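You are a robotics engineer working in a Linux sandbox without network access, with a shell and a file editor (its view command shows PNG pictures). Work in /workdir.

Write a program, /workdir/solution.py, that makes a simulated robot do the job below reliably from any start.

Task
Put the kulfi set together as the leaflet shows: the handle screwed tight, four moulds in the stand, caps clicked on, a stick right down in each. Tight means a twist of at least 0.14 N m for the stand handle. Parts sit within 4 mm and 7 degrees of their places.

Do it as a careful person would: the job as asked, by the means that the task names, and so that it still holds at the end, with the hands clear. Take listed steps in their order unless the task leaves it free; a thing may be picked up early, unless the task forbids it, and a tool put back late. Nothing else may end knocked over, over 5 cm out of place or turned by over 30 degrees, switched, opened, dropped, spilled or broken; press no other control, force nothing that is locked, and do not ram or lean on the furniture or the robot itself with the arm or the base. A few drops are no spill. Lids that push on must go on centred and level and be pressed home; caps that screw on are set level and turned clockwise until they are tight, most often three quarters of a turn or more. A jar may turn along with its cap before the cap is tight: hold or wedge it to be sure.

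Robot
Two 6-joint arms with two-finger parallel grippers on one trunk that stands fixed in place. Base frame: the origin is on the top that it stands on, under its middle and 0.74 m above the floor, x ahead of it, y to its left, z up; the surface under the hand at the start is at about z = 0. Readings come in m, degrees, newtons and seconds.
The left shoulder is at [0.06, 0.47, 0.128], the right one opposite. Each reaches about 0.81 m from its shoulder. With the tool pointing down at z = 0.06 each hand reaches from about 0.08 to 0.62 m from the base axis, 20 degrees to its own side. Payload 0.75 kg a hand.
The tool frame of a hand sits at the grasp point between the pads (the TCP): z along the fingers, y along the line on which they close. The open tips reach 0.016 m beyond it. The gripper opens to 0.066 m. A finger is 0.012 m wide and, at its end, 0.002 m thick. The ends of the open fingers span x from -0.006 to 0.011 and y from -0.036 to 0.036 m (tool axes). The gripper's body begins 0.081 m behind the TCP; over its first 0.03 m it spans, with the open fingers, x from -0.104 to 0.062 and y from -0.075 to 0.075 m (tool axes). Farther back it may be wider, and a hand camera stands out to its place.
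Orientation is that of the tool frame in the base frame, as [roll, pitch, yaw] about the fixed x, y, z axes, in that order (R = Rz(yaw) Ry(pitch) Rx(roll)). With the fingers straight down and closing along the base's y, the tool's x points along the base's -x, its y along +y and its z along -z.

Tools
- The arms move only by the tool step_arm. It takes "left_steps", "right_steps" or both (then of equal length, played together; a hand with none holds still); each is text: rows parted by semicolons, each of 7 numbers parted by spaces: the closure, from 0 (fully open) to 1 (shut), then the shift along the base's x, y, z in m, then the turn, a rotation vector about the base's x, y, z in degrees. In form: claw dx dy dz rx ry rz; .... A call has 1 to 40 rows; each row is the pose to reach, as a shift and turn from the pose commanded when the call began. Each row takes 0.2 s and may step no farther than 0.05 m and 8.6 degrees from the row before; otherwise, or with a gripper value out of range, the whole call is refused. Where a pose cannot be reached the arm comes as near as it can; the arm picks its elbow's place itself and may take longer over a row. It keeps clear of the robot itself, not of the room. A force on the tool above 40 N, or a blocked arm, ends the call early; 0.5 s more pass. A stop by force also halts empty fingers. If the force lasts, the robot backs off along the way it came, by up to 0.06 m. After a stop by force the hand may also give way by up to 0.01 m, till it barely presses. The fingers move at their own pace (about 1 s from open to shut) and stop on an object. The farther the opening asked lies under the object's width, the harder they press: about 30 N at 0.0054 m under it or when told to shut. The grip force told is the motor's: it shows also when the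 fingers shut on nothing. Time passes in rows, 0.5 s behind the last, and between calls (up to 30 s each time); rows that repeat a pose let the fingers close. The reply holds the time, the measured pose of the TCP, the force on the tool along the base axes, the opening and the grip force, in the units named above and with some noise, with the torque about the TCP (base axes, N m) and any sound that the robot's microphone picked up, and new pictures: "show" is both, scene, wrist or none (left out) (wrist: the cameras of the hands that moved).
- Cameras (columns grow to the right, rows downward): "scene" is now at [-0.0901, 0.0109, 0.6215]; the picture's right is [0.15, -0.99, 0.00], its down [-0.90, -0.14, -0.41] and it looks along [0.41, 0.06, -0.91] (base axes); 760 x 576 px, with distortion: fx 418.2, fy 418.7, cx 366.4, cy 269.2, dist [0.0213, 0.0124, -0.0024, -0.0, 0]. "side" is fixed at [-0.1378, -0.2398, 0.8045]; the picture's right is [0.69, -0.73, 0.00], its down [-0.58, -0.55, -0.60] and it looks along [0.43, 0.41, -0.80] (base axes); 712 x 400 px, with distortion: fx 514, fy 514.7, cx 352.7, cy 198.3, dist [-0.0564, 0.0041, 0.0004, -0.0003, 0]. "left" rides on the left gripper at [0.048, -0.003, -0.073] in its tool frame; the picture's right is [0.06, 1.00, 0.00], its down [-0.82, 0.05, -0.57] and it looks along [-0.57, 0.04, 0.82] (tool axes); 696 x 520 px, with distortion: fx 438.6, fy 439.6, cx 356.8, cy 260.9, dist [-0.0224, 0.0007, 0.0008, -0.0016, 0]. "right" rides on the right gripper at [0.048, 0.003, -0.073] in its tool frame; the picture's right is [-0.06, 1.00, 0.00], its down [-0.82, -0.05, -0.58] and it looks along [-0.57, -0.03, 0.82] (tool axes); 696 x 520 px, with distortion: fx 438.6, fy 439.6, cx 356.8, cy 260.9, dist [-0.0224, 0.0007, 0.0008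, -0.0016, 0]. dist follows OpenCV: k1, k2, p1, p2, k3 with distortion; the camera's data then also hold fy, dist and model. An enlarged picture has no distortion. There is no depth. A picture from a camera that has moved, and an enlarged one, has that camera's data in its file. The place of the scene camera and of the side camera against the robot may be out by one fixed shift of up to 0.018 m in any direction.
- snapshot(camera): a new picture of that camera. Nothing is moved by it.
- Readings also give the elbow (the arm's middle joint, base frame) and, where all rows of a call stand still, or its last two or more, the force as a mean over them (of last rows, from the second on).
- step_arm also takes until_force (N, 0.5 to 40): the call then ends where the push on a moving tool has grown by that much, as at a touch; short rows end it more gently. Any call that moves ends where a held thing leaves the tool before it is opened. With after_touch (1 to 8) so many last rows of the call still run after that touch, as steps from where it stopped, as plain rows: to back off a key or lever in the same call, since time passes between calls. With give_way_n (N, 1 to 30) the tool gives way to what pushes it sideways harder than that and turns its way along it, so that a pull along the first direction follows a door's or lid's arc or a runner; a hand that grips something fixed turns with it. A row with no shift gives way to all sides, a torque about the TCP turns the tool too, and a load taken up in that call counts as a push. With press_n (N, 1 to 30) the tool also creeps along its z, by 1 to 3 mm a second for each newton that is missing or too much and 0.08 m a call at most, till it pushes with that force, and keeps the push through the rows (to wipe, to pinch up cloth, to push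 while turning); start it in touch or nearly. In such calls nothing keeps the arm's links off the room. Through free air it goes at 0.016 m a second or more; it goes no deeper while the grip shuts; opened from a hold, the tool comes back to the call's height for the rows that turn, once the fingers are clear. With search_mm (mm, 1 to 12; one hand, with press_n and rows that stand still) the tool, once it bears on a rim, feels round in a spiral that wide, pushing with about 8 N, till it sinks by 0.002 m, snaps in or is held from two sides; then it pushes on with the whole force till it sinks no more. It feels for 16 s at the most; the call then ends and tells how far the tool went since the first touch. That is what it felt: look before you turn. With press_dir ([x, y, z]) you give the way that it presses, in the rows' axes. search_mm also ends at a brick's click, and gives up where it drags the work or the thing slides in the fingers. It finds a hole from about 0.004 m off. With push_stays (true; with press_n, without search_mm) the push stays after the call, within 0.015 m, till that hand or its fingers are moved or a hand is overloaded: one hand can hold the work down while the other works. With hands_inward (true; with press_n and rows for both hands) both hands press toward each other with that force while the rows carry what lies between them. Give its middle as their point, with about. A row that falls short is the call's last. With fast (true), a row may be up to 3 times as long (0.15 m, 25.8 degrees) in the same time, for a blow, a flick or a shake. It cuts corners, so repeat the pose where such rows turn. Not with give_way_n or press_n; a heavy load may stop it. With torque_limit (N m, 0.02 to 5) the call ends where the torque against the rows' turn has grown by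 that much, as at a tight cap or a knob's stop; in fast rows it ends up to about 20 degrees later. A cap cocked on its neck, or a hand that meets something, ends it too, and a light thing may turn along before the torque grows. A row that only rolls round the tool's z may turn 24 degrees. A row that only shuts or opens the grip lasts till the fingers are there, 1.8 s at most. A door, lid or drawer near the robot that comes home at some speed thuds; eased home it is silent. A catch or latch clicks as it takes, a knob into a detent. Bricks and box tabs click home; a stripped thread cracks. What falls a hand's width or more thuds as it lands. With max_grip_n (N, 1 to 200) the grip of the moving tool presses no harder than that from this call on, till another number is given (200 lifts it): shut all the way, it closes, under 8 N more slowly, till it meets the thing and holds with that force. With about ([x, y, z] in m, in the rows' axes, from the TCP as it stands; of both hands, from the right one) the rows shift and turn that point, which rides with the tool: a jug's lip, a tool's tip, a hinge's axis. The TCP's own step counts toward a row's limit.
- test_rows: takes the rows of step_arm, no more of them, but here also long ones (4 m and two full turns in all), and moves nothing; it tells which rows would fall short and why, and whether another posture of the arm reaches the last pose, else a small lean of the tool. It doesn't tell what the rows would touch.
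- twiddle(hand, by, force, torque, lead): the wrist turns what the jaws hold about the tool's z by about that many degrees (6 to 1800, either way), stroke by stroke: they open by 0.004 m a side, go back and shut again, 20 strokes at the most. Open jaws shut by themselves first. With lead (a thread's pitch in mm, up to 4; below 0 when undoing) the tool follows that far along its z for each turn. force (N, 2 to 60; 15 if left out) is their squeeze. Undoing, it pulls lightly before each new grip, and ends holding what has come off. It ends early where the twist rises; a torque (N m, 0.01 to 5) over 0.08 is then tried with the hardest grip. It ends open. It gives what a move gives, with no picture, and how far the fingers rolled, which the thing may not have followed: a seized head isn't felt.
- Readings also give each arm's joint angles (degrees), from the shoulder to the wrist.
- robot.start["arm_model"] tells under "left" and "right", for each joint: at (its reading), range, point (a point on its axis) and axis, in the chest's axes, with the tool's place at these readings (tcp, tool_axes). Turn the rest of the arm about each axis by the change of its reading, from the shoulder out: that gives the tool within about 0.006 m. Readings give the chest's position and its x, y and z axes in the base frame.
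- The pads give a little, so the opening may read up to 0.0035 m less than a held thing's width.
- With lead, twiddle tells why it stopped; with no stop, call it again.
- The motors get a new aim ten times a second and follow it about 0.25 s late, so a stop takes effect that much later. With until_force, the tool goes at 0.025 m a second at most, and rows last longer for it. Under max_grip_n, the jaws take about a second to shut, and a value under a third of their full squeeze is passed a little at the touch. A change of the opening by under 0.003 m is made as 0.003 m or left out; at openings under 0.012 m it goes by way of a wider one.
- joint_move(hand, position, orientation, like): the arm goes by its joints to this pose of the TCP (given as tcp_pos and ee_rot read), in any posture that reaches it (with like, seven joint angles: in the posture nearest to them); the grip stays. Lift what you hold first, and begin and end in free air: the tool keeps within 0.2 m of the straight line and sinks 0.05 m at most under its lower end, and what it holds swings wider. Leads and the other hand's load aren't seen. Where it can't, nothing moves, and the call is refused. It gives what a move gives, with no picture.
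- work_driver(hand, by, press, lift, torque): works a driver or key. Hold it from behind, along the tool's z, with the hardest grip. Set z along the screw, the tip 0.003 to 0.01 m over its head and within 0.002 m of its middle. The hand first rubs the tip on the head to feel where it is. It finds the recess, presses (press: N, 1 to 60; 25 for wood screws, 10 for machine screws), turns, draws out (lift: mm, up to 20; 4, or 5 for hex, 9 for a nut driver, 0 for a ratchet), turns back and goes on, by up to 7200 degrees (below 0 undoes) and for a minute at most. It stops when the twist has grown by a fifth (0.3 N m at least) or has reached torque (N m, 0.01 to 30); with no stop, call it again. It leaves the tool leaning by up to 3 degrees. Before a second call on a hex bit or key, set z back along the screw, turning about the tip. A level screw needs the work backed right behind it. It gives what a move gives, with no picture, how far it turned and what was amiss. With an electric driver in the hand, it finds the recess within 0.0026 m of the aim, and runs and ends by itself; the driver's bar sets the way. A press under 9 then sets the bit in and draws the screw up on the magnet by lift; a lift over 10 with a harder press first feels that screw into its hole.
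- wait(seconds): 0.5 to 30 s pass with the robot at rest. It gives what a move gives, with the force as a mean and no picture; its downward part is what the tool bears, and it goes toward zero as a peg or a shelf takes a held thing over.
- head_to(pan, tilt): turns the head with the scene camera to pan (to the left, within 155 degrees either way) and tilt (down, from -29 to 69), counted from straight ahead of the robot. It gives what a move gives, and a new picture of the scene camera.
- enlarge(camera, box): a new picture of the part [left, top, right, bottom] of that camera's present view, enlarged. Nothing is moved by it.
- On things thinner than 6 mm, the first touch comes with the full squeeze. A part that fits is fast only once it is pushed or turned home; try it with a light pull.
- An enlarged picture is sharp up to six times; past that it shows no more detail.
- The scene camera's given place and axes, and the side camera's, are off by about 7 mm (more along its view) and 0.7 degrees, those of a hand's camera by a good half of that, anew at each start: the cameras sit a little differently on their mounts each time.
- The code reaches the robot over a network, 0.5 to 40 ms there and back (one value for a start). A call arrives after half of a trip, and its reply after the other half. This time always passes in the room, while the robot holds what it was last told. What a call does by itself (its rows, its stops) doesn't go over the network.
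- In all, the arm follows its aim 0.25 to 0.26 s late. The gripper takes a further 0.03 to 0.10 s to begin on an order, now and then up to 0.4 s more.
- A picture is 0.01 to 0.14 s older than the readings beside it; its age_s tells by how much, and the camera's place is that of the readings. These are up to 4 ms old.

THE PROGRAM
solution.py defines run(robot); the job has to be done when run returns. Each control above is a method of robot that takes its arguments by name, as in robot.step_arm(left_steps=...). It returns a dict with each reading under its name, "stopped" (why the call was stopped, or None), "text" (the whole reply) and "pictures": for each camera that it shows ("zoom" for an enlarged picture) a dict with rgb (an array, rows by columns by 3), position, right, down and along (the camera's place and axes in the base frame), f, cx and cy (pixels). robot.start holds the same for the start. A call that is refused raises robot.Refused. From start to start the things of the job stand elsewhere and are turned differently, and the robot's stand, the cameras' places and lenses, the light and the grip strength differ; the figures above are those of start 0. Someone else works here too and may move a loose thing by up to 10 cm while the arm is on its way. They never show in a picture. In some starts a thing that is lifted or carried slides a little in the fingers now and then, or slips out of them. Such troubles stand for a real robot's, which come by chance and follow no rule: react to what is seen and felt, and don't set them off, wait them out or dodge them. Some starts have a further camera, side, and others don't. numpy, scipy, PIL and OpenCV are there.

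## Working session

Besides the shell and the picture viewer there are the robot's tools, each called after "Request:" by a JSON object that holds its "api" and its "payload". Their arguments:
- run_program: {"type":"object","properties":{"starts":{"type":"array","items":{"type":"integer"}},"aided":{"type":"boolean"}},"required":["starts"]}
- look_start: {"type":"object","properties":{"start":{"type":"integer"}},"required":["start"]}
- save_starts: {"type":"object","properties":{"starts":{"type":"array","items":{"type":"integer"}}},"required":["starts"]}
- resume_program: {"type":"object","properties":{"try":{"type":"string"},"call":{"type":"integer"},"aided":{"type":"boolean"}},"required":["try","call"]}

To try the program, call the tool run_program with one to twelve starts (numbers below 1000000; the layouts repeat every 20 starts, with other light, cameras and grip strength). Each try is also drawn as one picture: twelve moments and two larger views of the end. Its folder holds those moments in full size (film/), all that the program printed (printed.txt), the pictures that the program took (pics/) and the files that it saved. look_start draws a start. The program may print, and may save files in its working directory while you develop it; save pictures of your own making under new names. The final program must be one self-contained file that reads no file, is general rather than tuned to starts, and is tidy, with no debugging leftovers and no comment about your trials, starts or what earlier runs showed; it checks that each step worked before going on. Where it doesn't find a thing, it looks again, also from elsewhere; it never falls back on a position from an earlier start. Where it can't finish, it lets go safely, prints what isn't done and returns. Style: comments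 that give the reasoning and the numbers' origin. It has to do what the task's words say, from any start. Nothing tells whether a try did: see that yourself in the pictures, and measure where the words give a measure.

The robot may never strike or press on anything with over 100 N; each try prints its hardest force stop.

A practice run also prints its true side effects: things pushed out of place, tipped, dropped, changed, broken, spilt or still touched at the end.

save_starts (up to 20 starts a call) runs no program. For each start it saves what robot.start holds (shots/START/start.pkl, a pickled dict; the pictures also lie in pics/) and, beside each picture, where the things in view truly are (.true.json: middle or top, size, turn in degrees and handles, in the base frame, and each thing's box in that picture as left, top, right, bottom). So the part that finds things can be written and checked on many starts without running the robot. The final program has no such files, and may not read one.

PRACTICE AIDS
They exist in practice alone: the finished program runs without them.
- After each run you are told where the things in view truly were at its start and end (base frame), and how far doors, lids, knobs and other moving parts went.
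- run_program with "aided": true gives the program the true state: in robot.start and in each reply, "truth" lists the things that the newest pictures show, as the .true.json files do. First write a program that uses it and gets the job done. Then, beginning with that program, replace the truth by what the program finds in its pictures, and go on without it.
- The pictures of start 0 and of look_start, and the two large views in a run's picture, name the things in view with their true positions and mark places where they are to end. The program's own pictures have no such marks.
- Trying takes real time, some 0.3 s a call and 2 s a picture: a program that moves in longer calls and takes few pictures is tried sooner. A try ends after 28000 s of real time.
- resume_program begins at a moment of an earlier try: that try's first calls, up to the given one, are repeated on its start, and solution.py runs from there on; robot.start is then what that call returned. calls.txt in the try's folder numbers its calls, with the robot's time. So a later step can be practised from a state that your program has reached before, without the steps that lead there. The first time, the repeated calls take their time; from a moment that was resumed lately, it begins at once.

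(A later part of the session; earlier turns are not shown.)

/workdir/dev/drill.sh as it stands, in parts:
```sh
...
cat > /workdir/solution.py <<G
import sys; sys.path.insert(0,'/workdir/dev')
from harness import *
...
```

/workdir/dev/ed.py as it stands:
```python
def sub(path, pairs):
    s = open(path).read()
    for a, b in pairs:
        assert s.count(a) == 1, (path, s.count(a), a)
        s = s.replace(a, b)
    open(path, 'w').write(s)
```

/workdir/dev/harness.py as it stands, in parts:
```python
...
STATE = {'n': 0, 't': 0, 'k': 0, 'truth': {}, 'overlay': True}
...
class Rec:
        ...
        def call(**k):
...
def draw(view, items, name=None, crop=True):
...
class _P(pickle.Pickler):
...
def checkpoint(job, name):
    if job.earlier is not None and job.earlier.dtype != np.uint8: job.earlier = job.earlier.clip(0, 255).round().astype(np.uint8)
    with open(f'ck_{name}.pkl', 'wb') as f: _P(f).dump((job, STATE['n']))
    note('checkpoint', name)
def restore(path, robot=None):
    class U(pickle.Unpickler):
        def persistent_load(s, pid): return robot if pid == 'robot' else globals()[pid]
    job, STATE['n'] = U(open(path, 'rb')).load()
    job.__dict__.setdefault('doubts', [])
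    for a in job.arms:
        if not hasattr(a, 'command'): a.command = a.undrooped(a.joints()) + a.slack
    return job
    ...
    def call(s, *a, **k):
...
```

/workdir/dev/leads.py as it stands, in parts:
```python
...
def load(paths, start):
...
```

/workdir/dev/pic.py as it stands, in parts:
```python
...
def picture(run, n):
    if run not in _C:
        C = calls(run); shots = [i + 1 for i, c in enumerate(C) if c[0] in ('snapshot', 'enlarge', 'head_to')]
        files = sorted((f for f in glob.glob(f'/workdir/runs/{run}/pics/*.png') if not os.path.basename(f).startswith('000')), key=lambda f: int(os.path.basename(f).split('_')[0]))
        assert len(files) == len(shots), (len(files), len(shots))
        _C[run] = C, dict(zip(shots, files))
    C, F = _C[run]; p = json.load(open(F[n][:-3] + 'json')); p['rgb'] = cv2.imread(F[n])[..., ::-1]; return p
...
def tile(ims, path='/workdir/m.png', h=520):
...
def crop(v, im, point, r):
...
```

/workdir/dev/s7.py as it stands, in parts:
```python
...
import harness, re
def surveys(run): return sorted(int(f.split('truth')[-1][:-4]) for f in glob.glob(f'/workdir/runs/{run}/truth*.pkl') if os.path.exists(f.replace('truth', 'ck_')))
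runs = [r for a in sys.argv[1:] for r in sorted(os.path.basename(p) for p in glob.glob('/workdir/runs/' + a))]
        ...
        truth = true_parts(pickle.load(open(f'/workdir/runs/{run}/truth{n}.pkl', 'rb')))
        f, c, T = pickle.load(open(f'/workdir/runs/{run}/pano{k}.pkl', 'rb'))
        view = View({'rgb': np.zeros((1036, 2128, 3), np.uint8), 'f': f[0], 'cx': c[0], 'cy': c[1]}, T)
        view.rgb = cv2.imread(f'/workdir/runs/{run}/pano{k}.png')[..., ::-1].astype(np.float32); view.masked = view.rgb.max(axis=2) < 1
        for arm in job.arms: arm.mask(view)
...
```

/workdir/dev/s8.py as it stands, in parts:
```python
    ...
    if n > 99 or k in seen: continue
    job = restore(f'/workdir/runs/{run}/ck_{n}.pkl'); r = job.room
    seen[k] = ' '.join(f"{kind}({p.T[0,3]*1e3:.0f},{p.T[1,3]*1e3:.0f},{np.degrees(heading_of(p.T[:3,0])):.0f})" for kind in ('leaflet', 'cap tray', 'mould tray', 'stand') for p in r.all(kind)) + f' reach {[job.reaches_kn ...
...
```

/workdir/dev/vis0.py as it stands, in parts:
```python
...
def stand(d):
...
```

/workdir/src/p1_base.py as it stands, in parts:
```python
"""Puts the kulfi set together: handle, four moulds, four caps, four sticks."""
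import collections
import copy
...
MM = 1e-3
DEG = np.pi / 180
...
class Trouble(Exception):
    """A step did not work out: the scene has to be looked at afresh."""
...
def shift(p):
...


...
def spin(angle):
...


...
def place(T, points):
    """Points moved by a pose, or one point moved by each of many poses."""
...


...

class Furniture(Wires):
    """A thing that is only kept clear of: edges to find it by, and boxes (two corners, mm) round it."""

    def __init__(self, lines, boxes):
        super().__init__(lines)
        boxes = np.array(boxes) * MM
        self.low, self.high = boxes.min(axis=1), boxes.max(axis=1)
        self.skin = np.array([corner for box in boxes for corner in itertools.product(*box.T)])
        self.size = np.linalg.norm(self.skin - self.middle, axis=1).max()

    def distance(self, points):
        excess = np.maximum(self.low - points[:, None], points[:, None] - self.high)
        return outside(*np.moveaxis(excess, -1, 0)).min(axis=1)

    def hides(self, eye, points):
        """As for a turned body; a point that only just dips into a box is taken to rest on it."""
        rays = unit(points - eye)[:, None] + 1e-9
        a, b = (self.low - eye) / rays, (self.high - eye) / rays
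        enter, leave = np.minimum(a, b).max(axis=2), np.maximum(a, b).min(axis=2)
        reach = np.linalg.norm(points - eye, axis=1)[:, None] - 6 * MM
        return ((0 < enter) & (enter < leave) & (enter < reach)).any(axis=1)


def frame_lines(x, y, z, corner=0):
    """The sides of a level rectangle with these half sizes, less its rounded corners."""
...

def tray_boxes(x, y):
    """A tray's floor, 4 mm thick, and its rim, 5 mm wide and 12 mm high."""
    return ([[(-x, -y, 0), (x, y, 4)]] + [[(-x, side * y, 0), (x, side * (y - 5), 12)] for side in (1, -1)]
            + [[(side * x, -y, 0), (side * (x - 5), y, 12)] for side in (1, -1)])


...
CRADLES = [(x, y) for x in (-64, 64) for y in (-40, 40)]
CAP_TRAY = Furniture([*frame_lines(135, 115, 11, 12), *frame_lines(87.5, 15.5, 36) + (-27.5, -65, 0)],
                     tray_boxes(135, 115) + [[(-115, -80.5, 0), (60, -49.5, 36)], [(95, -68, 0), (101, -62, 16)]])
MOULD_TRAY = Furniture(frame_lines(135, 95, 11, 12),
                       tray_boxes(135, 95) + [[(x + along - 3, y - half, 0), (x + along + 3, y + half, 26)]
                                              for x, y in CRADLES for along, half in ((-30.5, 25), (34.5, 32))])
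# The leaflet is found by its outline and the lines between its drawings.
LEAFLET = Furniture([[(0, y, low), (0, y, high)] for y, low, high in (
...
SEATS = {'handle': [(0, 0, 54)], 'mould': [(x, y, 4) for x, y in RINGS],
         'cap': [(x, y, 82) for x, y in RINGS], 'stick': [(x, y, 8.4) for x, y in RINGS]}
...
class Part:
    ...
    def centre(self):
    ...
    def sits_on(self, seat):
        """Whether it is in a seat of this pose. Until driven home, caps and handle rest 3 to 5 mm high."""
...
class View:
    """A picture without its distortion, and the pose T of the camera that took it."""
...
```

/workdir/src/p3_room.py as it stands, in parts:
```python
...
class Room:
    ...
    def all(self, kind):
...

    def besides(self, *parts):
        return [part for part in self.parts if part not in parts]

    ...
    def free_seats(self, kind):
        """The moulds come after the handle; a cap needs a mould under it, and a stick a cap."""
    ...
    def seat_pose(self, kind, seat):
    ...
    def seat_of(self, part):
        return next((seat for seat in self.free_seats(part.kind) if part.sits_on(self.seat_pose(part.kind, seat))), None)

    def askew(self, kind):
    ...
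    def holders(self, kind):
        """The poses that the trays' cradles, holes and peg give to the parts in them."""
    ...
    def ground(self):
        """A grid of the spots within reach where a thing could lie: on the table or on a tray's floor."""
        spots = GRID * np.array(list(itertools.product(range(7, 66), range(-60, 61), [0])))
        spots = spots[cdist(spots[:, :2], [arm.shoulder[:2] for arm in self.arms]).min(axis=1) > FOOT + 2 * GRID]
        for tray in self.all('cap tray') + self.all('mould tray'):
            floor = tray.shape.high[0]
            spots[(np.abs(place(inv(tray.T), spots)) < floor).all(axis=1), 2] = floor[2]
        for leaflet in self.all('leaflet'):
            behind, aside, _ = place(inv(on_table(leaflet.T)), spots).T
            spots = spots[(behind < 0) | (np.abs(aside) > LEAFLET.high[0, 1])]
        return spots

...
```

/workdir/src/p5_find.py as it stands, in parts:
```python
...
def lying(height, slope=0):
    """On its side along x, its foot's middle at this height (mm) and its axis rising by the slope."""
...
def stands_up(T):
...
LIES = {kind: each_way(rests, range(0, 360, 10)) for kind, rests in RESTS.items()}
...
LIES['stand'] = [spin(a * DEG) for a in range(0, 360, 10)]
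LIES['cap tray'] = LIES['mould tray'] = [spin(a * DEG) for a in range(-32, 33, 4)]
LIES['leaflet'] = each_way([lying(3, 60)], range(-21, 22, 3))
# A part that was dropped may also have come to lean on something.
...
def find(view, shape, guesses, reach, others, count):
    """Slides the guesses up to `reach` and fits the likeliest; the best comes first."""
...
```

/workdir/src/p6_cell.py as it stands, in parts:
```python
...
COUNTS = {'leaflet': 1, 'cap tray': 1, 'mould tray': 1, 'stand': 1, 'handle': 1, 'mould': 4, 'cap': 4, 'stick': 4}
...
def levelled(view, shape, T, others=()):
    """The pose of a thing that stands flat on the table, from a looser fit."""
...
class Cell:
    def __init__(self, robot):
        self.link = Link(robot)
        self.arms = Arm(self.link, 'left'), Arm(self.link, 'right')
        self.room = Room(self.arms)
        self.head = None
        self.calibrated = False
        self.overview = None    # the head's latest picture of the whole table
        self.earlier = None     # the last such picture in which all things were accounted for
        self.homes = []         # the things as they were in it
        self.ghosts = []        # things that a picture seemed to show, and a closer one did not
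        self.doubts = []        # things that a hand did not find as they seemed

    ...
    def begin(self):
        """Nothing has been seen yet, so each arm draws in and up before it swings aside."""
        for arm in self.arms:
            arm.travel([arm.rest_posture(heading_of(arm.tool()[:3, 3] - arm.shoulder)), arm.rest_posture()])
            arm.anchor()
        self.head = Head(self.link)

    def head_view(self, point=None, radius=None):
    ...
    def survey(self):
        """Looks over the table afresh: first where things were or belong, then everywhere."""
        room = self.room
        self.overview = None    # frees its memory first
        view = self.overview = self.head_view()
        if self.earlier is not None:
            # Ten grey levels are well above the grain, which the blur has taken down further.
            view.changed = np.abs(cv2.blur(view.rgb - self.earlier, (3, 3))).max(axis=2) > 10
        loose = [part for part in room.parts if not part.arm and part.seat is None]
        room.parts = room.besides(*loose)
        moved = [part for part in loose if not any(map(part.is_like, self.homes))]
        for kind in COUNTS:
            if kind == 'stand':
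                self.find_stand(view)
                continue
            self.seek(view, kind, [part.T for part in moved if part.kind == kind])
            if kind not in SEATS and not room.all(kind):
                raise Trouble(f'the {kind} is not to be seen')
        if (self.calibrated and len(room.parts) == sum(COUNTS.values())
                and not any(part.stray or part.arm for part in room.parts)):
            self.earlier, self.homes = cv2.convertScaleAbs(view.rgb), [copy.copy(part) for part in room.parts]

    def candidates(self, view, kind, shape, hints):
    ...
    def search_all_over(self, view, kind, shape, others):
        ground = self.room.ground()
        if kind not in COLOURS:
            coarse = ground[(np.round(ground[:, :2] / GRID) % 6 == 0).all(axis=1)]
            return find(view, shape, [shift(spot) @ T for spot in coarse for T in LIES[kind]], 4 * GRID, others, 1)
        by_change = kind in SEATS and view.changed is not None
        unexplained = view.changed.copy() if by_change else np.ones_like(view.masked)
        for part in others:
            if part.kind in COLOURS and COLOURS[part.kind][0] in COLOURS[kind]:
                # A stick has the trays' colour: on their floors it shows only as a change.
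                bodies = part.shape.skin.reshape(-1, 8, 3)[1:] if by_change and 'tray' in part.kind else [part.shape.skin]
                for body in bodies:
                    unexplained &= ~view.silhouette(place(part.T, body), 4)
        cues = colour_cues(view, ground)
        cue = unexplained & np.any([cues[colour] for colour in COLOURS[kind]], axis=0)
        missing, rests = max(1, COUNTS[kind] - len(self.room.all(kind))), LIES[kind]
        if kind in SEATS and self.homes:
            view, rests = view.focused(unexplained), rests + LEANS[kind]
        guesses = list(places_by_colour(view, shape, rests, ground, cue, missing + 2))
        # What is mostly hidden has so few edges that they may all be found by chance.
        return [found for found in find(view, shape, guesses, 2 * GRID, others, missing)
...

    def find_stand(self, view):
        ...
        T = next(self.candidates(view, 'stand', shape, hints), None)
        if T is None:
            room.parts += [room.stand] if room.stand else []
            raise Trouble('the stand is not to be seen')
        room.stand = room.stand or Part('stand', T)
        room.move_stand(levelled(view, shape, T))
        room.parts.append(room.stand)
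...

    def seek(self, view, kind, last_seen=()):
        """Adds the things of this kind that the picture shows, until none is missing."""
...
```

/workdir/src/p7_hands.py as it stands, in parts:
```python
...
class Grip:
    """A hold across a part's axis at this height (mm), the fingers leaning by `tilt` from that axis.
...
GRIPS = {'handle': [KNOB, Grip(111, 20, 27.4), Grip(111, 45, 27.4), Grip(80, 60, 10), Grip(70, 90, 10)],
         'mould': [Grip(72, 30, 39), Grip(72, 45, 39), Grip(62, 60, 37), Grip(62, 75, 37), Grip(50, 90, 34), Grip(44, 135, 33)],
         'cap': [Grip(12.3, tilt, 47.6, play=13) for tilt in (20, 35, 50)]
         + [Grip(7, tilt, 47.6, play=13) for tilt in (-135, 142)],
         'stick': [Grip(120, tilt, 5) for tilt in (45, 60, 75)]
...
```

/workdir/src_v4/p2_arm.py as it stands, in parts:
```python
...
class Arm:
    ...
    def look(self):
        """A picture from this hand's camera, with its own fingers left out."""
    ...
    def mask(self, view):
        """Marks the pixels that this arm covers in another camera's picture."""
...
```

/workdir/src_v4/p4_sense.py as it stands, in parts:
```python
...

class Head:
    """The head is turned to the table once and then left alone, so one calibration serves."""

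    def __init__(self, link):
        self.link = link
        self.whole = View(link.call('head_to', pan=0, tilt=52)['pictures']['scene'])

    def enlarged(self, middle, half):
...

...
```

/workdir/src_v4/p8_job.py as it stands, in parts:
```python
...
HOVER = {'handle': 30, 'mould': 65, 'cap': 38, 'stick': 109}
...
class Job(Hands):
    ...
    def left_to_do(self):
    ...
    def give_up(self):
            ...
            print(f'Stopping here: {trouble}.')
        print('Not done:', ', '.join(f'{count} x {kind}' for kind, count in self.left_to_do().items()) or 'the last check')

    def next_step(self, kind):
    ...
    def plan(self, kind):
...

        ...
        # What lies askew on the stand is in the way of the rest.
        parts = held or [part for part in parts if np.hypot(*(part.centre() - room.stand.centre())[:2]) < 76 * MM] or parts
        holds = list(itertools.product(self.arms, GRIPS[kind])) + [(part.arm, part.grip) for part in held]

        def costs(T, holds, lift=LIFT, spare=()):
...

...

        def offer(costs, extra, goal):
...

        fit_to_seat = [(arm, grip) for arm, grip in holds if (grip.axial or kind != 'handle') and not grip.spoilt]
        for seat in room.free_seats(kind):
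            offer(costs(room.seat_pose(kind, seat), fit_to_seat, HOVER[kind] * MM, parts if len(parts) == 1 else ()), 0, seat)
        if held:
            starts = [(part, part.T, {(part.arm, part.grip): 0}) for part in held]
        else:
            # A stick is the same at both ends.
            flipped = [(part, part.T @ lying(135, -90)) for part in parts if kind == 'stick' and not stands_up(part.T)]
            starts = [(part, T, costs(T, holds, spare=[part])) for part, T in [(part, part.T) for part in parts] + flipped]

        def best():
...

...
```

```bash
cd /workdir && python - <<'E'
import sys; sys.path.insert(0, '/workdir/dev')
from ed import sub
sub('/workdir/src/p1_base.py', [
('''"""Puts the kulfi set together: handle, four moulds, four caps, four sticks."""
''', '''"""Puts the kulfi set together in the leaflet's order: handle, four moulds, four caps, four sticks.

The cameras give no depth, so each thing is a known shape whose edges are fitted to the pictures.
The arms' readings are some millimetres and degrees out, so the arms and the head are first
calibrated on the stand; after that each grip and each insertion is aimed from a close look.
Every step is checked by sight, touch or sound. A check that fails raises Trouble, upon which the
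hands are cleared, the table is looked over again, and the work goes on from what is seen there.
"""
'''),
('''class Furniture(Wires):
    """A thing that is only kept clear of: edges to find it by, and boxes (two corners, mm) round it."""
''', '''class Furniture(Wires):
    """A thing that is only kept clear of: edges to find it by, and boxes (two corners, mm) round it.

    The first box is its floor or body, the others stand on that.
    """
'''),
('''        self.skin = np.array([corner for box in boxes for corner in itertools.product(*box.T)])
''', '''        self.boxes = np.array([list(itertools.product(*box.T)) for box in boxes])
        self.skin = np.concatenate(self.boxes)
'''),
])
sub('/workdir/src/p3_room.py', [
('''        return next((seat for seat in self.free_seats(part.kind) if part.sits_on(self.seat_pose(part.kind, seat))), None)
''', '''        seats = (seat for seat in self.free_seats(part.kind) if part.sits_on(self.seat_pose(part.kind, seat)))
        return next(seats, None)
'''),
('''    def besides(self, *parts):''', '''    def trays(self):
        return self.all('cap tray') + self.all('mould tray')

    def besides(self, *parts):'''),
('''        for tray in self.all('cap tray') + self.all('mould tray'):
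            floor''', '''        for tray in self.trays():
            floor'''),
('''        for tray in self.all('cap tray') + self.all('mould tray'):
            rim''', '''        for tray in self.trays():
            rim'''),
])
sub('/workdir/src/p4_sense.py', [
('''class Head:
    """The head is turned to the table once and then left alone, so one calibration serves."""

    def __init__(self, link):
        self.link = link
        self.whole = View(link.call('head_to', pan=0, tilt=52)['pictures']['scene'])
''', '''GAZES = [(0, 52), (15, 48), (-15, 48), (0, 44)]     # pan and tilt; the first shows all that the arms reach


class Head:
    """Once it has the table in view the head is left alone, so one calibration serves."""

    def __init__(self, link, pan, tilt):
        self.link = link
        self.whole = View(link.call('head_to', pan=pan, tilt=tilt)['pictures']['scene'])
'''),
])
sub('/workdir/src/p5_find.py', [
('''LIES['cap tray'] = LIES['mould tray'] = [spin(a * DEG) for a in range(-32, 33, 4)]
''', '''LIES['cap tray'] = [spin(a * DEG) for a in range(0, 360, 4)]
LIES['mould tray'] = [spin(a * DEG) for a in range(-88, 89, 4)]
'''),
])
sub('/workdir/src/p6_cell.py', [
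('''        self.head = None
''', '''        self.head, self.gazes = None, itertools.cycle(GAZES)
'''),
('''        self.head = Head(self.link)
''', '''        self.head = Head(self.link, *next(self.gazes))
'''),
('''        loose = [part for part in room.parts if not part.arm and part.seat is None]
        room.parts = room.besides(*loose)
        moved = [part for part in loose if not any(map(part.is_like, self.homes))]
        for kind in COUNTS:
            if kind == 'stand':
                self.find_stand(view)
                continue
            self.seek(view, kind, [part.T for part in moved if part.kind == kind])
            if kind not in SEATS and not room.all(kind):
                raise Trouble(f'the {kind} is not to be seen')
''', '''        loose = [part for part in room.parts if not part.arm and part.seat is None]
        known, room.parts = room.parts, room.besides(*loose)
        moved = [part for part in loose if not any(map(part.is_like, self.homes))]
        for kind in COUNTS:
            if kind == 'stand':
                self.find_stand(view)
            else:
                self.seek(view, kind, [part.T for part in moved if part.kind == kind])
            if kind not in SEATS and not room.all(kind):
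                room.parts = known      # to keep clear of, until a better look
                if not self.calibrated:
                    self.head = Head(self.link, *next(self.gazes))
                raise Trouble(f'the {kind} is not to be seen')
'''),
('''        if T is None:
            room.parts += [room.stand] if room.stand else []
            raise Trouble('the stand is not to be seen')
''', '''        if T is None:
            return
'''),
('''                bodies = part.shape.skin.reshape(-1, 8, 3)[1:] if by_change and 'tray' in part.kind else [part.shape.skin]
                for body in bodies:
''', '''                for body in part.shape.boxes[1:] if by_change and 'tray' in part.kind else [part.shape.skin]:
'''),
])
sub('/workdir/src/p7_hands.py', [
('''         'mould': [Grip(72, 30, 39), Grip(72, 45, 39), Grip(62, 60, 37), Grip(62, 75, 37), Grip(50, 90, 34), Grip(44, 135, 33)],
''', '''         'mould': [Grip(72, 30, 39), Grip(72, 45, 39), Grip(62, 60, 37), Grip(62, 75, 37), Grip(50, 90, 34),
                   Grip(44, 135, 33)],
'''),
])
sub('/workdir/src/p8_job.py', [
('''        print('Not done:', ', '.join(f'{count} x {kind}' for kind, count in self.left_to_do().items()) or 'the last check')
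''', '''        left = [f'{count} x {kind}' for kind, count in self.left_to_do().items()]
        print('Not done:', ', '.join(left) or 'the last check')
'''),
('''        parts = held or [part for part in parts if np.hypot(*(part.centre() - room.stand.centre())[:2]) < 76 * MM] or parts
''', '''        on_stand = [part for part in parts if np.hypot(*(part.centre() - room.stand.centre())[:2]) < 76 * MM]
        parts = held or on_stand or parts
'''),
('''        for seat in room.free_seats(kind):
            offer(costs(room.seat_pose(kind, seat), fit_to_seat, HOVER[kind] * MM, parts if len(parts) == 1 else ()), 0, seat)
''', '''        gone_by_then = parts if len(parts) == 1 else ()
        for seat in room.free_seats(kind):
            offer(costs(room.seat_pose(kind, seat), fit_to_seat, HOVER[kind] * MM, gone_by_then), 0, seat)
'''),
('''            # A stick is the same at both ends.
            flipped = [(part, part.T @ lying(135, -90)) for part in parts if kind == 'stick' and not stands_up(part.T)]
            starts = [(part, T, costs(T, holds, spare=[part])) for part, T in [(part, part.T) for part in parts] + flipped]
''', '''            poses = [(part, part.T) for part in parts]
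            if kind == 'stick':     # which is the same at both ends
                poses += [(part, part.T @ lying(135, -90)) for part in parts if not stands_up(part.T)]
            starts = [(part, T, costs(T, holds, spare=[part])) for part, T in poses]
'''),
])
sub('/workdir/dev/harness.py', [("    job.__dict__.setdefault('doubts', [])\n", "    job.__dict__.setdefault('doubts', []); job.gazes = itertools.cycle(GAZES)\n"),
 ("    with open(f'ck_{name}.pkl', 'wb') as f: _P(f).dump((job, STATE['n']))\n", "    gazes, job.gazes = job.gazes, None\n    with open(f'ck_{name}.pkl', 'wb') as f: _P(f).dump((job, STATE['n']))\n    job.gazes = gazes\n")])
E
python dev/build.py; cd dev; (time python s7.py '025_*' '023_start12[0-4]' > /tmp/o1.txt 2>&1 &  python s7.py '023_start12[5-9]' '023_start13*' '022_*' > /tmp/o2.txt 2>&1; wait); cat /tmp/o1.txt /tmp/o2.txt | sed -E 's/ ERR2[0-9]//g; s/leafl [^,]*, //g; s/, handl [^,]*//g; s/, cap 0[^,]*//g'
```

```text
2174 lines; long: []
start132 cap t 0.81/115, mould 0.78/64, stand 0.81/312, mould 0.76/22, stick 0.71/13 | cap t 0.81/114, mould 0.78/65, stand 0.82/320, mould 0.78/22, stick 0.69/12
start133 cap t 0.78/127, mould 0.81/85, stand 0.82/399, mould 0.78/27, stick 0.75/17 | cap t 0.78/127, mould 0.80/83, stand 0.82/399, mould 0.77/27, stick 0.78/18
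start134 cap t 0.78/141, mould 0.76/74, stand 0.81/398, mould 0.78/29, stick 0.77/18 | cap t 0.78/141, mould 0.78/82, stand 0.81/398, mould 0.78/28, stick 0.77/19
start135 cap t 0.77/122, mould 0.80/82, stand 0.80/376, mould 0.76/25, stick 0.70/14 | cap t 0.76/120, mould 0.79/79, stand 0.80/376, mould 0.76/25, stick 0.72/15
start136 cap t 0.75/114, mould 0.76/72, stand 0.77/317, mould 0.73/23, stick 0.69/14 | cap t 0.70/95, mould 0.76/72, stand 0.78/327, mould 0.75/24, stick 0.71/15
start137 cap t 0.80/123, mould 0.78/71, stand 0.80/325, mould 0.78/26, stick 0.79/19 | cap t 0.80/123, mould 0.77/69, stand 0.81/335, mould 0.78/25, stick 0.78/19
start138 cap t 0.80/121, mould 0.78/71, stand 0.82/354, mould 0.78/25, stick 0.79/19 | cap t 0.80/121, mould 0.77/68, stand 0.82/353, mould 0.78/26, stick 0.78/19
start139 cap t 0.79/124, mould 0.80/78, stand 0.81/361, mould 0.78/26, stick 0.77/17 | cap t 0.79/124, mould 0.80/78, stand 0.81/361, mould 0.78/26, stick 0.78/17
start145 cap t 0.69/74, mould 0.77/59, stand 0.78/269, mould 0.77/20, stick 0.70/12 | cap t 0.69/73, mould 0.78/61, stand 0.79/277, mould 0.76/20, stick 0.69/11
start147 cap t 0.79/112, mould 0.77/65, stand 0.81/317, mould 0.78/23, stick 0.74/16 | cap t 0.79/112, mould 0.77/65, stand 0.81/316, mould 0.78/22, stick 0.75/16
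start120 cap t 0.77/128, mould 0.79/81, stand 0.81/391, mould 0.78/27, stick 0.73/15 | cap t 0.79/137, mould 0.77/77, stand 0.81/391, mould 0.78/26, stick 0.73/16
start121 cap t 0.79/148, mould 0.78/85, stand 0.81/406, mould 0.79/30, stick 0.73/17 | cap t 0.79/148, mould 0.77/81, stand 0.81/407, mould 0.79/30, stick 0.74/17
start122 cap t 0.80/135, mould 0.78/80, stand 0.81/380, mould 0.80/28, stick 0.80/22 | cap t 0.80/135, mould 0.77/78, stand 0.82/390, mould 0.79/29, stick 0.79/23
start123 cap t 0.78/144, mould 0.75/80, stand 0.80/411, mould 0.77/28, stick 0.73/17 | cap t 0.77/140, mould 0.77/85, stand 0.80/411, mould 0.77/29, stick 0.74/18
start124 cap t 0.76/139, mould 0.75/82, stand 0.81/440, mould 0.77/28, stick 0.74/19 | cap t 0.78/146, mould 0.77/87, stand 0.81/440, mould 0.77/29, stick 0.75/19
start125 cap t 0.75/121, mould 0.74/72, stand 0.78/349, mould 0.74/25, stick 0.71/15 | cap t 0.70/100, mould 0.75/74, stand 0.78/349, mould 0.75/26, stick 0.72/16
start126 cap t 0.80/159, mould 0.78/92, stand 0.81/440, mould 0.79/31, stick 0.78/21 | cap t 0.79/154, mould 0.79/94, stand 0.81/441, mould 0.79/32, stick 0.78/21
start127 cap t 0.80/121, mould 0.77/68, stand 0.81/330, mould 0.78/25, stick 0.76/17 | cap t 0.80/121, mould 0.78/70, stand 0.81/331, mould 0.77/23, stick 0.75/17
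start128 cap t 0.79/119, mould 0.82/80, stand 0.83/370, mould 0.78/23, stick 0.78/18 | cap t 0.80/123, mould 0.81/77, stand 0.83/370, mould 0.78/25, stick 0.79/18
start129 cap t 0.78/119, mould 0.79/78, stand 0.79/332, mould 0.77/24, stick 0.69/14 | cap t 0.79/122, mould 0.80/81, stand 0.79/331, mould 0.77/24, stick 0.71/15
start130 cap t 0.79/135, mould 0.76/76, stand 0.81/394, mould 0.77/27, stick 0.73/16 | cap t 0.79/135, mould 0.79/82, stand 0.81/393, mould 0.78/28, stick 0.74/17
start131 cap t 0.79/135, mould 0.76/78, stand 0.81/391, mould 0.78/28, stick 0.79/23 | cap t 0.78/131, mould 0.76/78, stand 0.81/390, mould 0.78/28, stick 0.79/23
start101 cap t 0.79/145, mould 0.77/81, stand 0.81/396, mould 0.79/29, stick 0.77/18 | cap t 0.79/145, mould 0.77/80, stand 0.81/395, mould 0.79/28, stick 0.75/18
start103 cap t 0.77/125, mould 0.75/72, stand 0.80/371, mould 0.76/26, stick 0.71/15 | cap t 0.76/122, mould 0.76/75, stand 0.80/371, mould 0.76/26, stick 0.71/15
start104 cap t 0.77/126, mould 0.74/71, stand 0.79/369, mould 0.74/24, stick 0.71/15 | cap t 0.77/126, mould 0.76/76, stand 0.79/365, mould 0.76/27, stick 0.70/15
start105 cap t 0.75/128, mould 0.77/83, stand 0.80/397, mould 0.76/28, stick 0.75/19 | cap t 0.76/133, mould 0.75/79, stand 0.80/397, mould 0.77/28, stick 0.73/18
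start107 cap t 0.76/128, mould 0.76/79, stand 0.78/358, mould 0.75/28, stick 0.74/18 | cap t 0.78/135, mould 0.75/76, stand 0.78/358, mould 0.76/28, stick 0.75/19
start111 cap t 0.79/119, mould 0.76/68, stand 0.81/347, mould 0.79/25, stick 0.77/19 | cap t 0.79/119, mould 0.76/69, stand 0.81/347, mould 0.79/25 STRAY, stick 0.78/19
start113 cap t 0.74/123, mould 0.80/92, stand 0.82/442, mould 0.72/27, stick 0.76/19 | cap t 0.78/139, mould 0.78/86, stand 0.82/440, mould 0.77/29, stick 0.77/19
start118 cap t 0.78/116, mould 0.77/69, stand 0.80/341, mould 0.77/24, stick 0.73/16 | cap t 0.78/117, mould 0.77/70, stand 0.80/341, mould 0.75/24, stick 0.74/17
real	4m8.246s
user	4m4.100s
sys	0m1.457s
```

```bash
cd /workdir/dev && cat > s9.py <<'E'
from pic import *
import harness, re
def surveys(run): return sorted(int(f.split('truth')[-1][:-4]) for f in glob.glob(f'/workdir/runs/{run}/truth*.pkl') if os.path.exists(f.replace('truth', 'ck_')))
runs = [r for a in sys.argv[1:] for r in sorted(os.path.basename(p) for p in glob.glob('/workdir/runs/' + a))]
ims = []
for run in runs:
    n = surveys(run)[0]; k = n - 1
    job = restore(f'/workdir/runs/{run}/ck_{n}.pkl'); room = job.room
    f, c, T = pickle.load(open(f'/workdir/runs/{run}/pano{k}.pkl', 'rb'))
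    view = View({'rgb': np.zeros((1036, 2128, 3), np.uint8), 'f': f[0], 'cx': c[0], 'cy': c[1]}, T)
    view.rgb = cv2.imread(f'/workdir/runs/{run}/pano{k}.png')[..., ::-1].astype(np.float32); view.masked = view.rgb.max(axis=2) < 1
    for arm in job.arms: arm.mask(view)
    job.head_view = lambda *a: view; job.earlier, job.homes, job.ghosts, job.doubts = None, [], [], []
    room.parts = [room.stand]; room.stand.__dict__.setdefault('stray', None); job.survey()
    out = []
    for kind in ('mould', 'stick', 'handle'):
        d = [min((place(H, p.shape.middle) - p.centre() for H in room.holders(kind)), key=np.linalg.norm) for p in room.all(kind)]
        out.append(f'{kind} {(np.mean(d, axis=0) * 1e3).round(1)} max {np.linalg.norm(d, axis=1).max() * 1e3:.1f}')
    print(run, *out, flush=True)
    if len(runs) < 4:
        im = draw(view, [(p.shape, p.T, (0, 255, 0)) for p in room.trays()])
        ims += [crop(view, im, p.centre(), 0.17) for p in room.trays()]
if ims: tile(ims, h=520)
E
python s9.py 022_start111 025_start145
```

```text
022_start111 mould [-7.9  0.4 -0.1] max 8.1 stick [0.3 0.9 0.6] max 2.0 handle [-0.   0.3 -0.1] max 0.3
025_start145 mould [0.3 0.  0.3] max 0.7 stick [0.5 0.5 0.4] max 1.7 handle [-0.1  0.3 -0. ] max 0.3
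```

View /workdir/m.png

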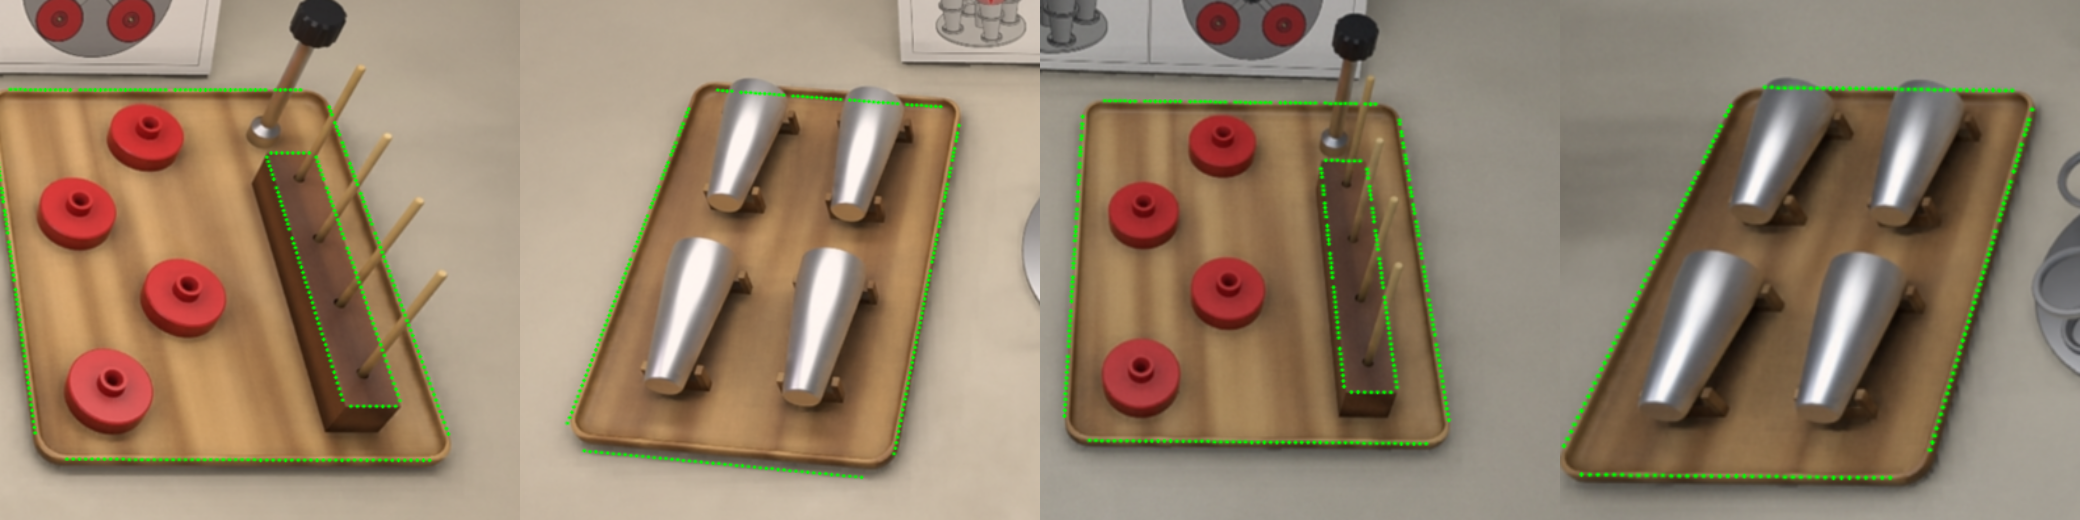

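```bash
cd /workdir/dev && cat > s10.py <<'E'
from pic import *
import harness, re
def surveys(run): return sorted(int(f.split('truth')[-1][:-4]) for f in glob.glob(f'/workdir/runs/{run}/truth*.pkl') if os.path.exists(f.replace('truth', 'ck_')))
runs = [r for a in sys.argv[1:] for r in sorted(os.path.basename(p) for p in glob.glob('/workdir/runs/' + a))]
V = {'old': [*frame_lines(135, 95, 11, 12)], 'low': [*frame_lines(135, 95, 11, 12), *frame_lines(135, 95, 1, 12)], 'in': [*frame_lines(135, 95, 11, 12), *frame_lines(130, 90, 11, 12)],
     'floor': [*frame_lines(135, 95, 11, 12), *frame_lines(130, 90, 4, 12)], 'both': [*frame_lines(135, 95, 11, 12), *frame_lines(130, 90, 4, 12), *frame_lines(135, 95, 1, 12)]}
for run in runs:
    n = surveys(run)[0]; k = n - 1
    job = restore(f'/workdir/runs/{run}/ck_{n}.pkl'); room = job.room
    f, c, T = pickle.load(open(f'/workdir/runs/{run}/pano{k}.pkl', 'rb'))
    view = View({'rgb': np.zeros((1036, 2128, 3), np.uint8), 'f': f[0], 'cx': c[0], 'cy': c[1]}, T)
    view.rgb = cv2.imread(f'/workdir/runs/{run}/pano{k}.png')[..., ::-1].astype(np.float32); view.masked = view.rgb.max(axis=2) < 1
    moulds = [p for p in room.all('mould') if p.seat is None and not stands_up(p.T)]; tray = room.all('mould tray')[0]; out = []
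    for name, lines in V.items():
        shape = Furniture(lines, tray_boxes(135, 95)); ds = []
        for dx in (-0.012, 0, 0.012):
            F = find(view, shape, [shift([dx, 0, 0]) @ tray.T @ spin(a * DEG) for a in (-6, -2, 2, 6)], 0.02, [], 1)[0]; U = levelled(view, shape, F.T)
            d = np.median([min((place(U, np.array([x, y, 30]) * MM) - p.centre() for x, y in CRADLES), key=np.linalg.norm) for p in moulds], axis=0); ds.append(np.linalg.norm(d[:2]) * 1e3)
        out.append(f'{name} {F.share:.2f} {max(ds):.1f}')
    print(run[4:], *out, sep='  ', flush=True)
E
(python s10.py '025_*' '023_start12[0-4]' > /tmp/o1.txt 2>&1 &  python s10.py '023_start12[5-9]' '023_start13*' '022_*' > /tmp/o2.txt 2>&1; wait); cat /tmp/o1.txt /tmp/o2.txt
```

```text
start132  old 0.78 0.7  low 0.73 0.3  in 0.74 4.8  floor 0.69 9.7  both 0.68 1.0
start133  old 0.80 0.9  low 0.75 1.1  in 0.76 2.4  floor 0.73 0.2  both 0.70 0.4
start134  old 0.79 0.6  low 0.76 0.4  in 0.73 4.1  floor 0.62 2.7  both 0.69 0.4
start135  old 0.79 1.1  low 0.72 0.6  in 0.75 2.6  floor 0.68 0.6  both 0.66 0.5
start136  old 0.76 3.7  low 0.73 0.4  in 0.72 4.9  floor 0.65 5.0  both 0.64 5.0
start137  old 0.77 0.2  low 0.73 0.4  in 0.75 4.4  floor 0.68 5.6  both 0.67 0.3
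start138  old 0.77 2.1  low 0.75 0.8  in 0.75 4.0  floor 0.69 5.1  both 0.68 0.9
start139  old 0.80 0.9  low 0.75 0.5  in 0.76 2.6  floor 0.71 0.6  both 0.67 0.4
start145  old 0.78 0.3  low 0.74 0.4  in 0.72 4.3  floor 0.65 1.0  both 0.68 0.4
start147  old 0.77 0.6  low 0.73 1.1  in 0.72 5.5  floor 0.69 8.3  both 0.65 0.6
start120  old 0.77 0.6  low 0.75 0.3  in 0.73 4.4  floor 0.65 5.8  both 0.65 2.7
start121  old 0.78 0.7  low 0.75 0.5  in 0.72 4.3  floor 0.69 2.9  both 0.66 2.2
start122  old 0.76 1.3  low 0.72 0.8  in 0.71 8.3  floor 0.67 8.3  both 0.70 1.5
start123  old 0.76 0.9  low 0.71 0.3  in 0.71 3.8  floor 0.64 0.6  both 0.61 0.5
start124  old 0.74 1.1  low 0.68 0.5  in 0.74 3.2  floor 0.66 1.4  both 0.65 0.2
start125  old 0.76 0.2  low 0.73 0.4  in 0.64 5.0  floor 0.64 1.6  both 0.63 2.4
start126  old 0.77 0.7  low 0.74 0.5  in 0.73 3.6  floor 0.67 5.7  both 0.68 1.4
start127  old 0.77 0.7  low 0.74 0.6  in 0.76 4.2  floor 0.71 0.5  both 0.64 0.6
start128  old 0.81 0.7  low 0.77 1.5  in 0.78 2.4  floor 0.75 0.3  both 0.74 0.8
start129  old 0.79 0.4  low 0.78 0.3  in 0.73 4.3  floor 0.68 1.6  both 0.69 0.2
start130  old 0.79 1.1  low 0.75 0.6  in 0.73 3.8  floor 0.69 2.5  both 0.66 1.7
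start131  old 0.76 1.0  low 0.71 0.9  in 0.71 3.8  floor 0.66 4.7  both 0.67 0.7
start101  old 0.77 2.0  low 0.74 0.4  in 0.72 4.6  floor 0.68 2.9  both 0.65 2.7
start103  old 0.75 0.8  low 0.73 0.3  in 0.70 4.5  floor 0.64 7.3  both 0.63 0.3
start104  old 0.76 0.7  low 0.73 0.3  in 0.71 4.5  floor 0.65 2.6  both 0.61 1.4
start105  old 0.75 1.7  low 0.74 0.2  in 0.70 4.8  floor 0.64 3.8  both 0.63 5.6
start107  old 0.76 2.4  low 0.73 0.3  in 0.74 4.4  floor 0.64 5.0  both 0.63 0.2
start111  old 0.76 0.8  low 0.72 0.7  in 0.74 3.7  floor 0.67 0.6  both 0.69 0.8
start113  old 0.80 0.6  low 0.74 0.3  in 0.74 3.1  floor 0.70 2.5  both 0.69 0.6
start118  old 0.77 0.5  low 0.73 0.5  in 0.72 4.2  floor 0.64 8.2  both 0.64 1.7
```

```bash
cd /workdir && python - <<'E'
import sys; sys.path.insert(0, '/workdir/dev')
from ed import sub
sub('/workdir/src/p1_base.py', [
('''def tray_boxes(x, y):
    """A tray's floor, 4 mm thick, and its rim, 5 mm wide and 12 mm high."""
    return ([[(-x, -y, 0), (x, y, 4)]] + [[(-x, side * y, 0), (x, side * (y - 5), 12)] for side in (1, -1)]
            + [[(side * x, -y, 0), (side * (x - 5), y, 12)] for side in (1, -1)])
''', '''def tray_with(x, y, lines, boxes):
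    """A tray of these half sizes and what is built on it. Its floor is 4 mm thick, its rim 5 by 12 mm."""
    rims = ([[(-x, side * y, 0), (x, side * (y - 5), 12)] for side in (1, -1)]
            + [[(side * x, -y, 0), (side * (x - 5), y, 12)] for side in (1, -1)])
    return Furniture([*frame_lines(x, y, 1, 12), *frame_lines(x, y, 11, 12), *lines],
                     [[(-x, -y, 0), (x, y, 4)], *rims, *boxes])
'''),
('''CAP_TRAY = Furniture([*frame_lines(135, 115, 11, 12), *frame_lines(87.5, 15.5, 36) + (-27.5, -65, 0)],
                     tray_boxes(135, 115) + [[(-115, -80.5, 0), (60, -49.5, 36)], [(95, -68, 0), (101, -62, 16)]])
MOULD_TRAY = Furniture(frame_lines(135, 95, 11, 12),
                       tray_boxes(135, 95) + [[(x + along - 3, y - half, 0), (x + along + 3, y + half, 26)]
                                              for x, y in CRADLES for along, half in ((-30.5, 25), (34.5, 32))])
''', '''CAP_TRAY = tray_with(135, 115, frame_lines(87.5, 15.5, 36) + (-27.5, -65, 0),
                     [[(-115, -80.5, 0), (60, -49.5, 36)], [(95, -68, 0), (101, -62, 16)]])
MOULD_TRAY = tray_with(135, 95, [], [[(x + along - 3, y - half, 0), (x + along + 3, y + half, 26)]
                                     for x, y in CRADLES for along, half in ((-30.5, 25), (34.5, 32))])
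'''),
])
E
cd dev; (python s9.py '025_*' '023_start12[0-4]' > /tmp/o1.txt 2>&1 &  python s9.py '023_start12[5-9]' '023_start13*' '022_*' > /tmp/o2.txt 2>&1; wait); cat /tmp/o1.txt /tmp/o2.txt | cut -c10-
```

```text
132 mould [ 0.3 -0.1  0.5] max 1.0 stick [0.3 0.3 0.1] max 1.4 handle [-0.2 -0.4  0.1] max 0.5
133 mould [0.3 0.2 0.4] max 1.1 stick [0.9 0.5 0.1] max 1.9 handle [-0.1 -0.1 -0. ] max 0.2
134 mould [0.5 0.  0.4] max 0.8 stick [1.4 0.1 0.1] max 4.4 handle [ 0.2 -0.2  0. ] max 0.3
135 mould [ 0.5 -0.1  0.4] max 1.1 stick [0.7 0.4 0.3] max 1.8 handle [-0.2 -0.2  0.1] max 0.3
136 mould [ 0.3 -0.2  0.4] max 0.7 stick [0.9 0.2 0.3] max 1.8 handle [-0.1 -0.4  0.2] max 0.4
137 mould [ 0.4 -0.1  0.4] max 0.9 stick [1.  0.2 0.3] max 1.8 handle [-0.  -0.1  0.1] max 0.2
138 mould [0.3 0.6 0.6] max 1.0 stick [1.  0.3 0.2] max 2.0 handle [0.1 0.1 0. ] max 0.1
139 mould [ 0.4 -0.2  0.5] max 0.9 stick [ 1.2 -0.1  0.1] max 3.8 handle [-0.  -0.2  0.1] max 0.2
145 mould [ 0.4 -0.1  0.3] max 0.6 stick [0.7 0.3 0.5] max 1.8 handle [ 0.1 -0.   0.2] max 0.2
147 mould [0.  0.3 0.2] max 0.8 stick [ 1.5 -0.1 -0.1] max 5.0 handle [-0.1  0.   0. ] max 0.1
120 mould [ 0.3 -0.2  0.5] max 0.8 stick [0.4 0.3 0.1] max 1.5 handle [-0.1 -0.4  0.3] max 0.5
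121 mould [ 0.5 -0.1  0.5] max 0.9 stick [ 1.5 -0.1  0.1] max 4.4 handle [ 0.2 -0.2  0.1] max 0.3
122 mould [-1.9  0.8 -0.4] max 3.1 stick [ 1.5  0.1 -0.1] max 4.5 handle [0.1 0.  0.1] max 0.1
123 mould [ 0.1 -0.3  0.4] max 0.8 stick [0.7 0.4 0.4] max 1.9 handle [-0.  -0.1  0.2] max 0.2
124 mould [ 0.3 -0.3  0.6] max 0.8 stick [0.7 0.5 0.4] max 1.9 handle [0.1 0.1 0.1] max 0.1
125 mould [ 0.3 -0.2  0.5] max 0.9 stick [1.4 0.1 0.2] max 3.9 handle [-0.1 -0.2  0.2] max 0.4
126 mould [ 0.2 -0.3  0.7] max 1.0 stick [0.6 0.5 0.4] max 2.1 handle [0. 0. 0.] max 0.1
127 mould [ 0.7 -0.   0.3] max 1.3 stick [ 1.4 -0.   0.1] max 5.1 handle [ 0.1 -0.1  0.2] max 0.3
128 mould [1.1 0.4 0.8] max 1.8 stick [ 1.3 -0.  -0.2] max 3.1 handle [ 0.  -0.1  0. ] max 0.1
129 mould [ 0.3 -0.2  0.4] max 0.7 stick [ 1.9 -0.4 -0.3] max 4.9 handle [-0.2 -0.4  0.1] max 0.4
130 mould [ 0.5 -0.2  0.3] max 1.0 stick [ 1.3 -0.2  0. ] max 4.3 handle [-0.1 -0.2  0.2] max 0.4
131 mould [0.5 0.6 0.4] max 1.2 stick [1.2 0.3 0.1] max 2.0 handle [ 0. -0.  0.] max 0.0
101 mould [ 0.4 -0.   0.5] max 0.8 stick [1.5 0.1 0.1] max 4.6 handle [ 0.3 -0.2  0.2] max 0.4
103 mould [ 0.1 -0.2  0.4] max 0.6 stick [ 1.4 -0.3 -0.2] max 4.4 handle [-0.4 -0.2  0.4] max 0.6
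104 mould [ 0.2 -0.2  0.4] max 0.7 stick [0.9 0.1 0.1] max 1.8 handle [-0.3 -0.2  0.4] max 0.6
105 mould [0.3 0.1 0.4] max 0.8 stick [ 2.2 -0.2 -0.2] max 4.6 handle [ 0.2 -0.3  0.3] max 0.4
107 mould [ 0.3 -0.2  0.4] max 0.7 stick [1.  0.4 0.3] max 2.0 handle [ 0.  -0.   0.1] max 0.2
111 mould [0.3 0.5 0.6] max 1.0 stick [1.  0.3 0.2] max 3.4 handle [-0.  -0.1  0.1] max 0.1
113 mould [0.2 0.2 0.4] max 1.2 stick [0.8 0.5 0.1] max 2.3 handle [-0.2 -0.1 -0. ] max 0.2
118 mould [0.4 0.6 0.2] max 1.1 stick [ 1.5 -0.1 -0.1] max 4.8 handle [-0.1 -0.1  0.1] max 0.2
```

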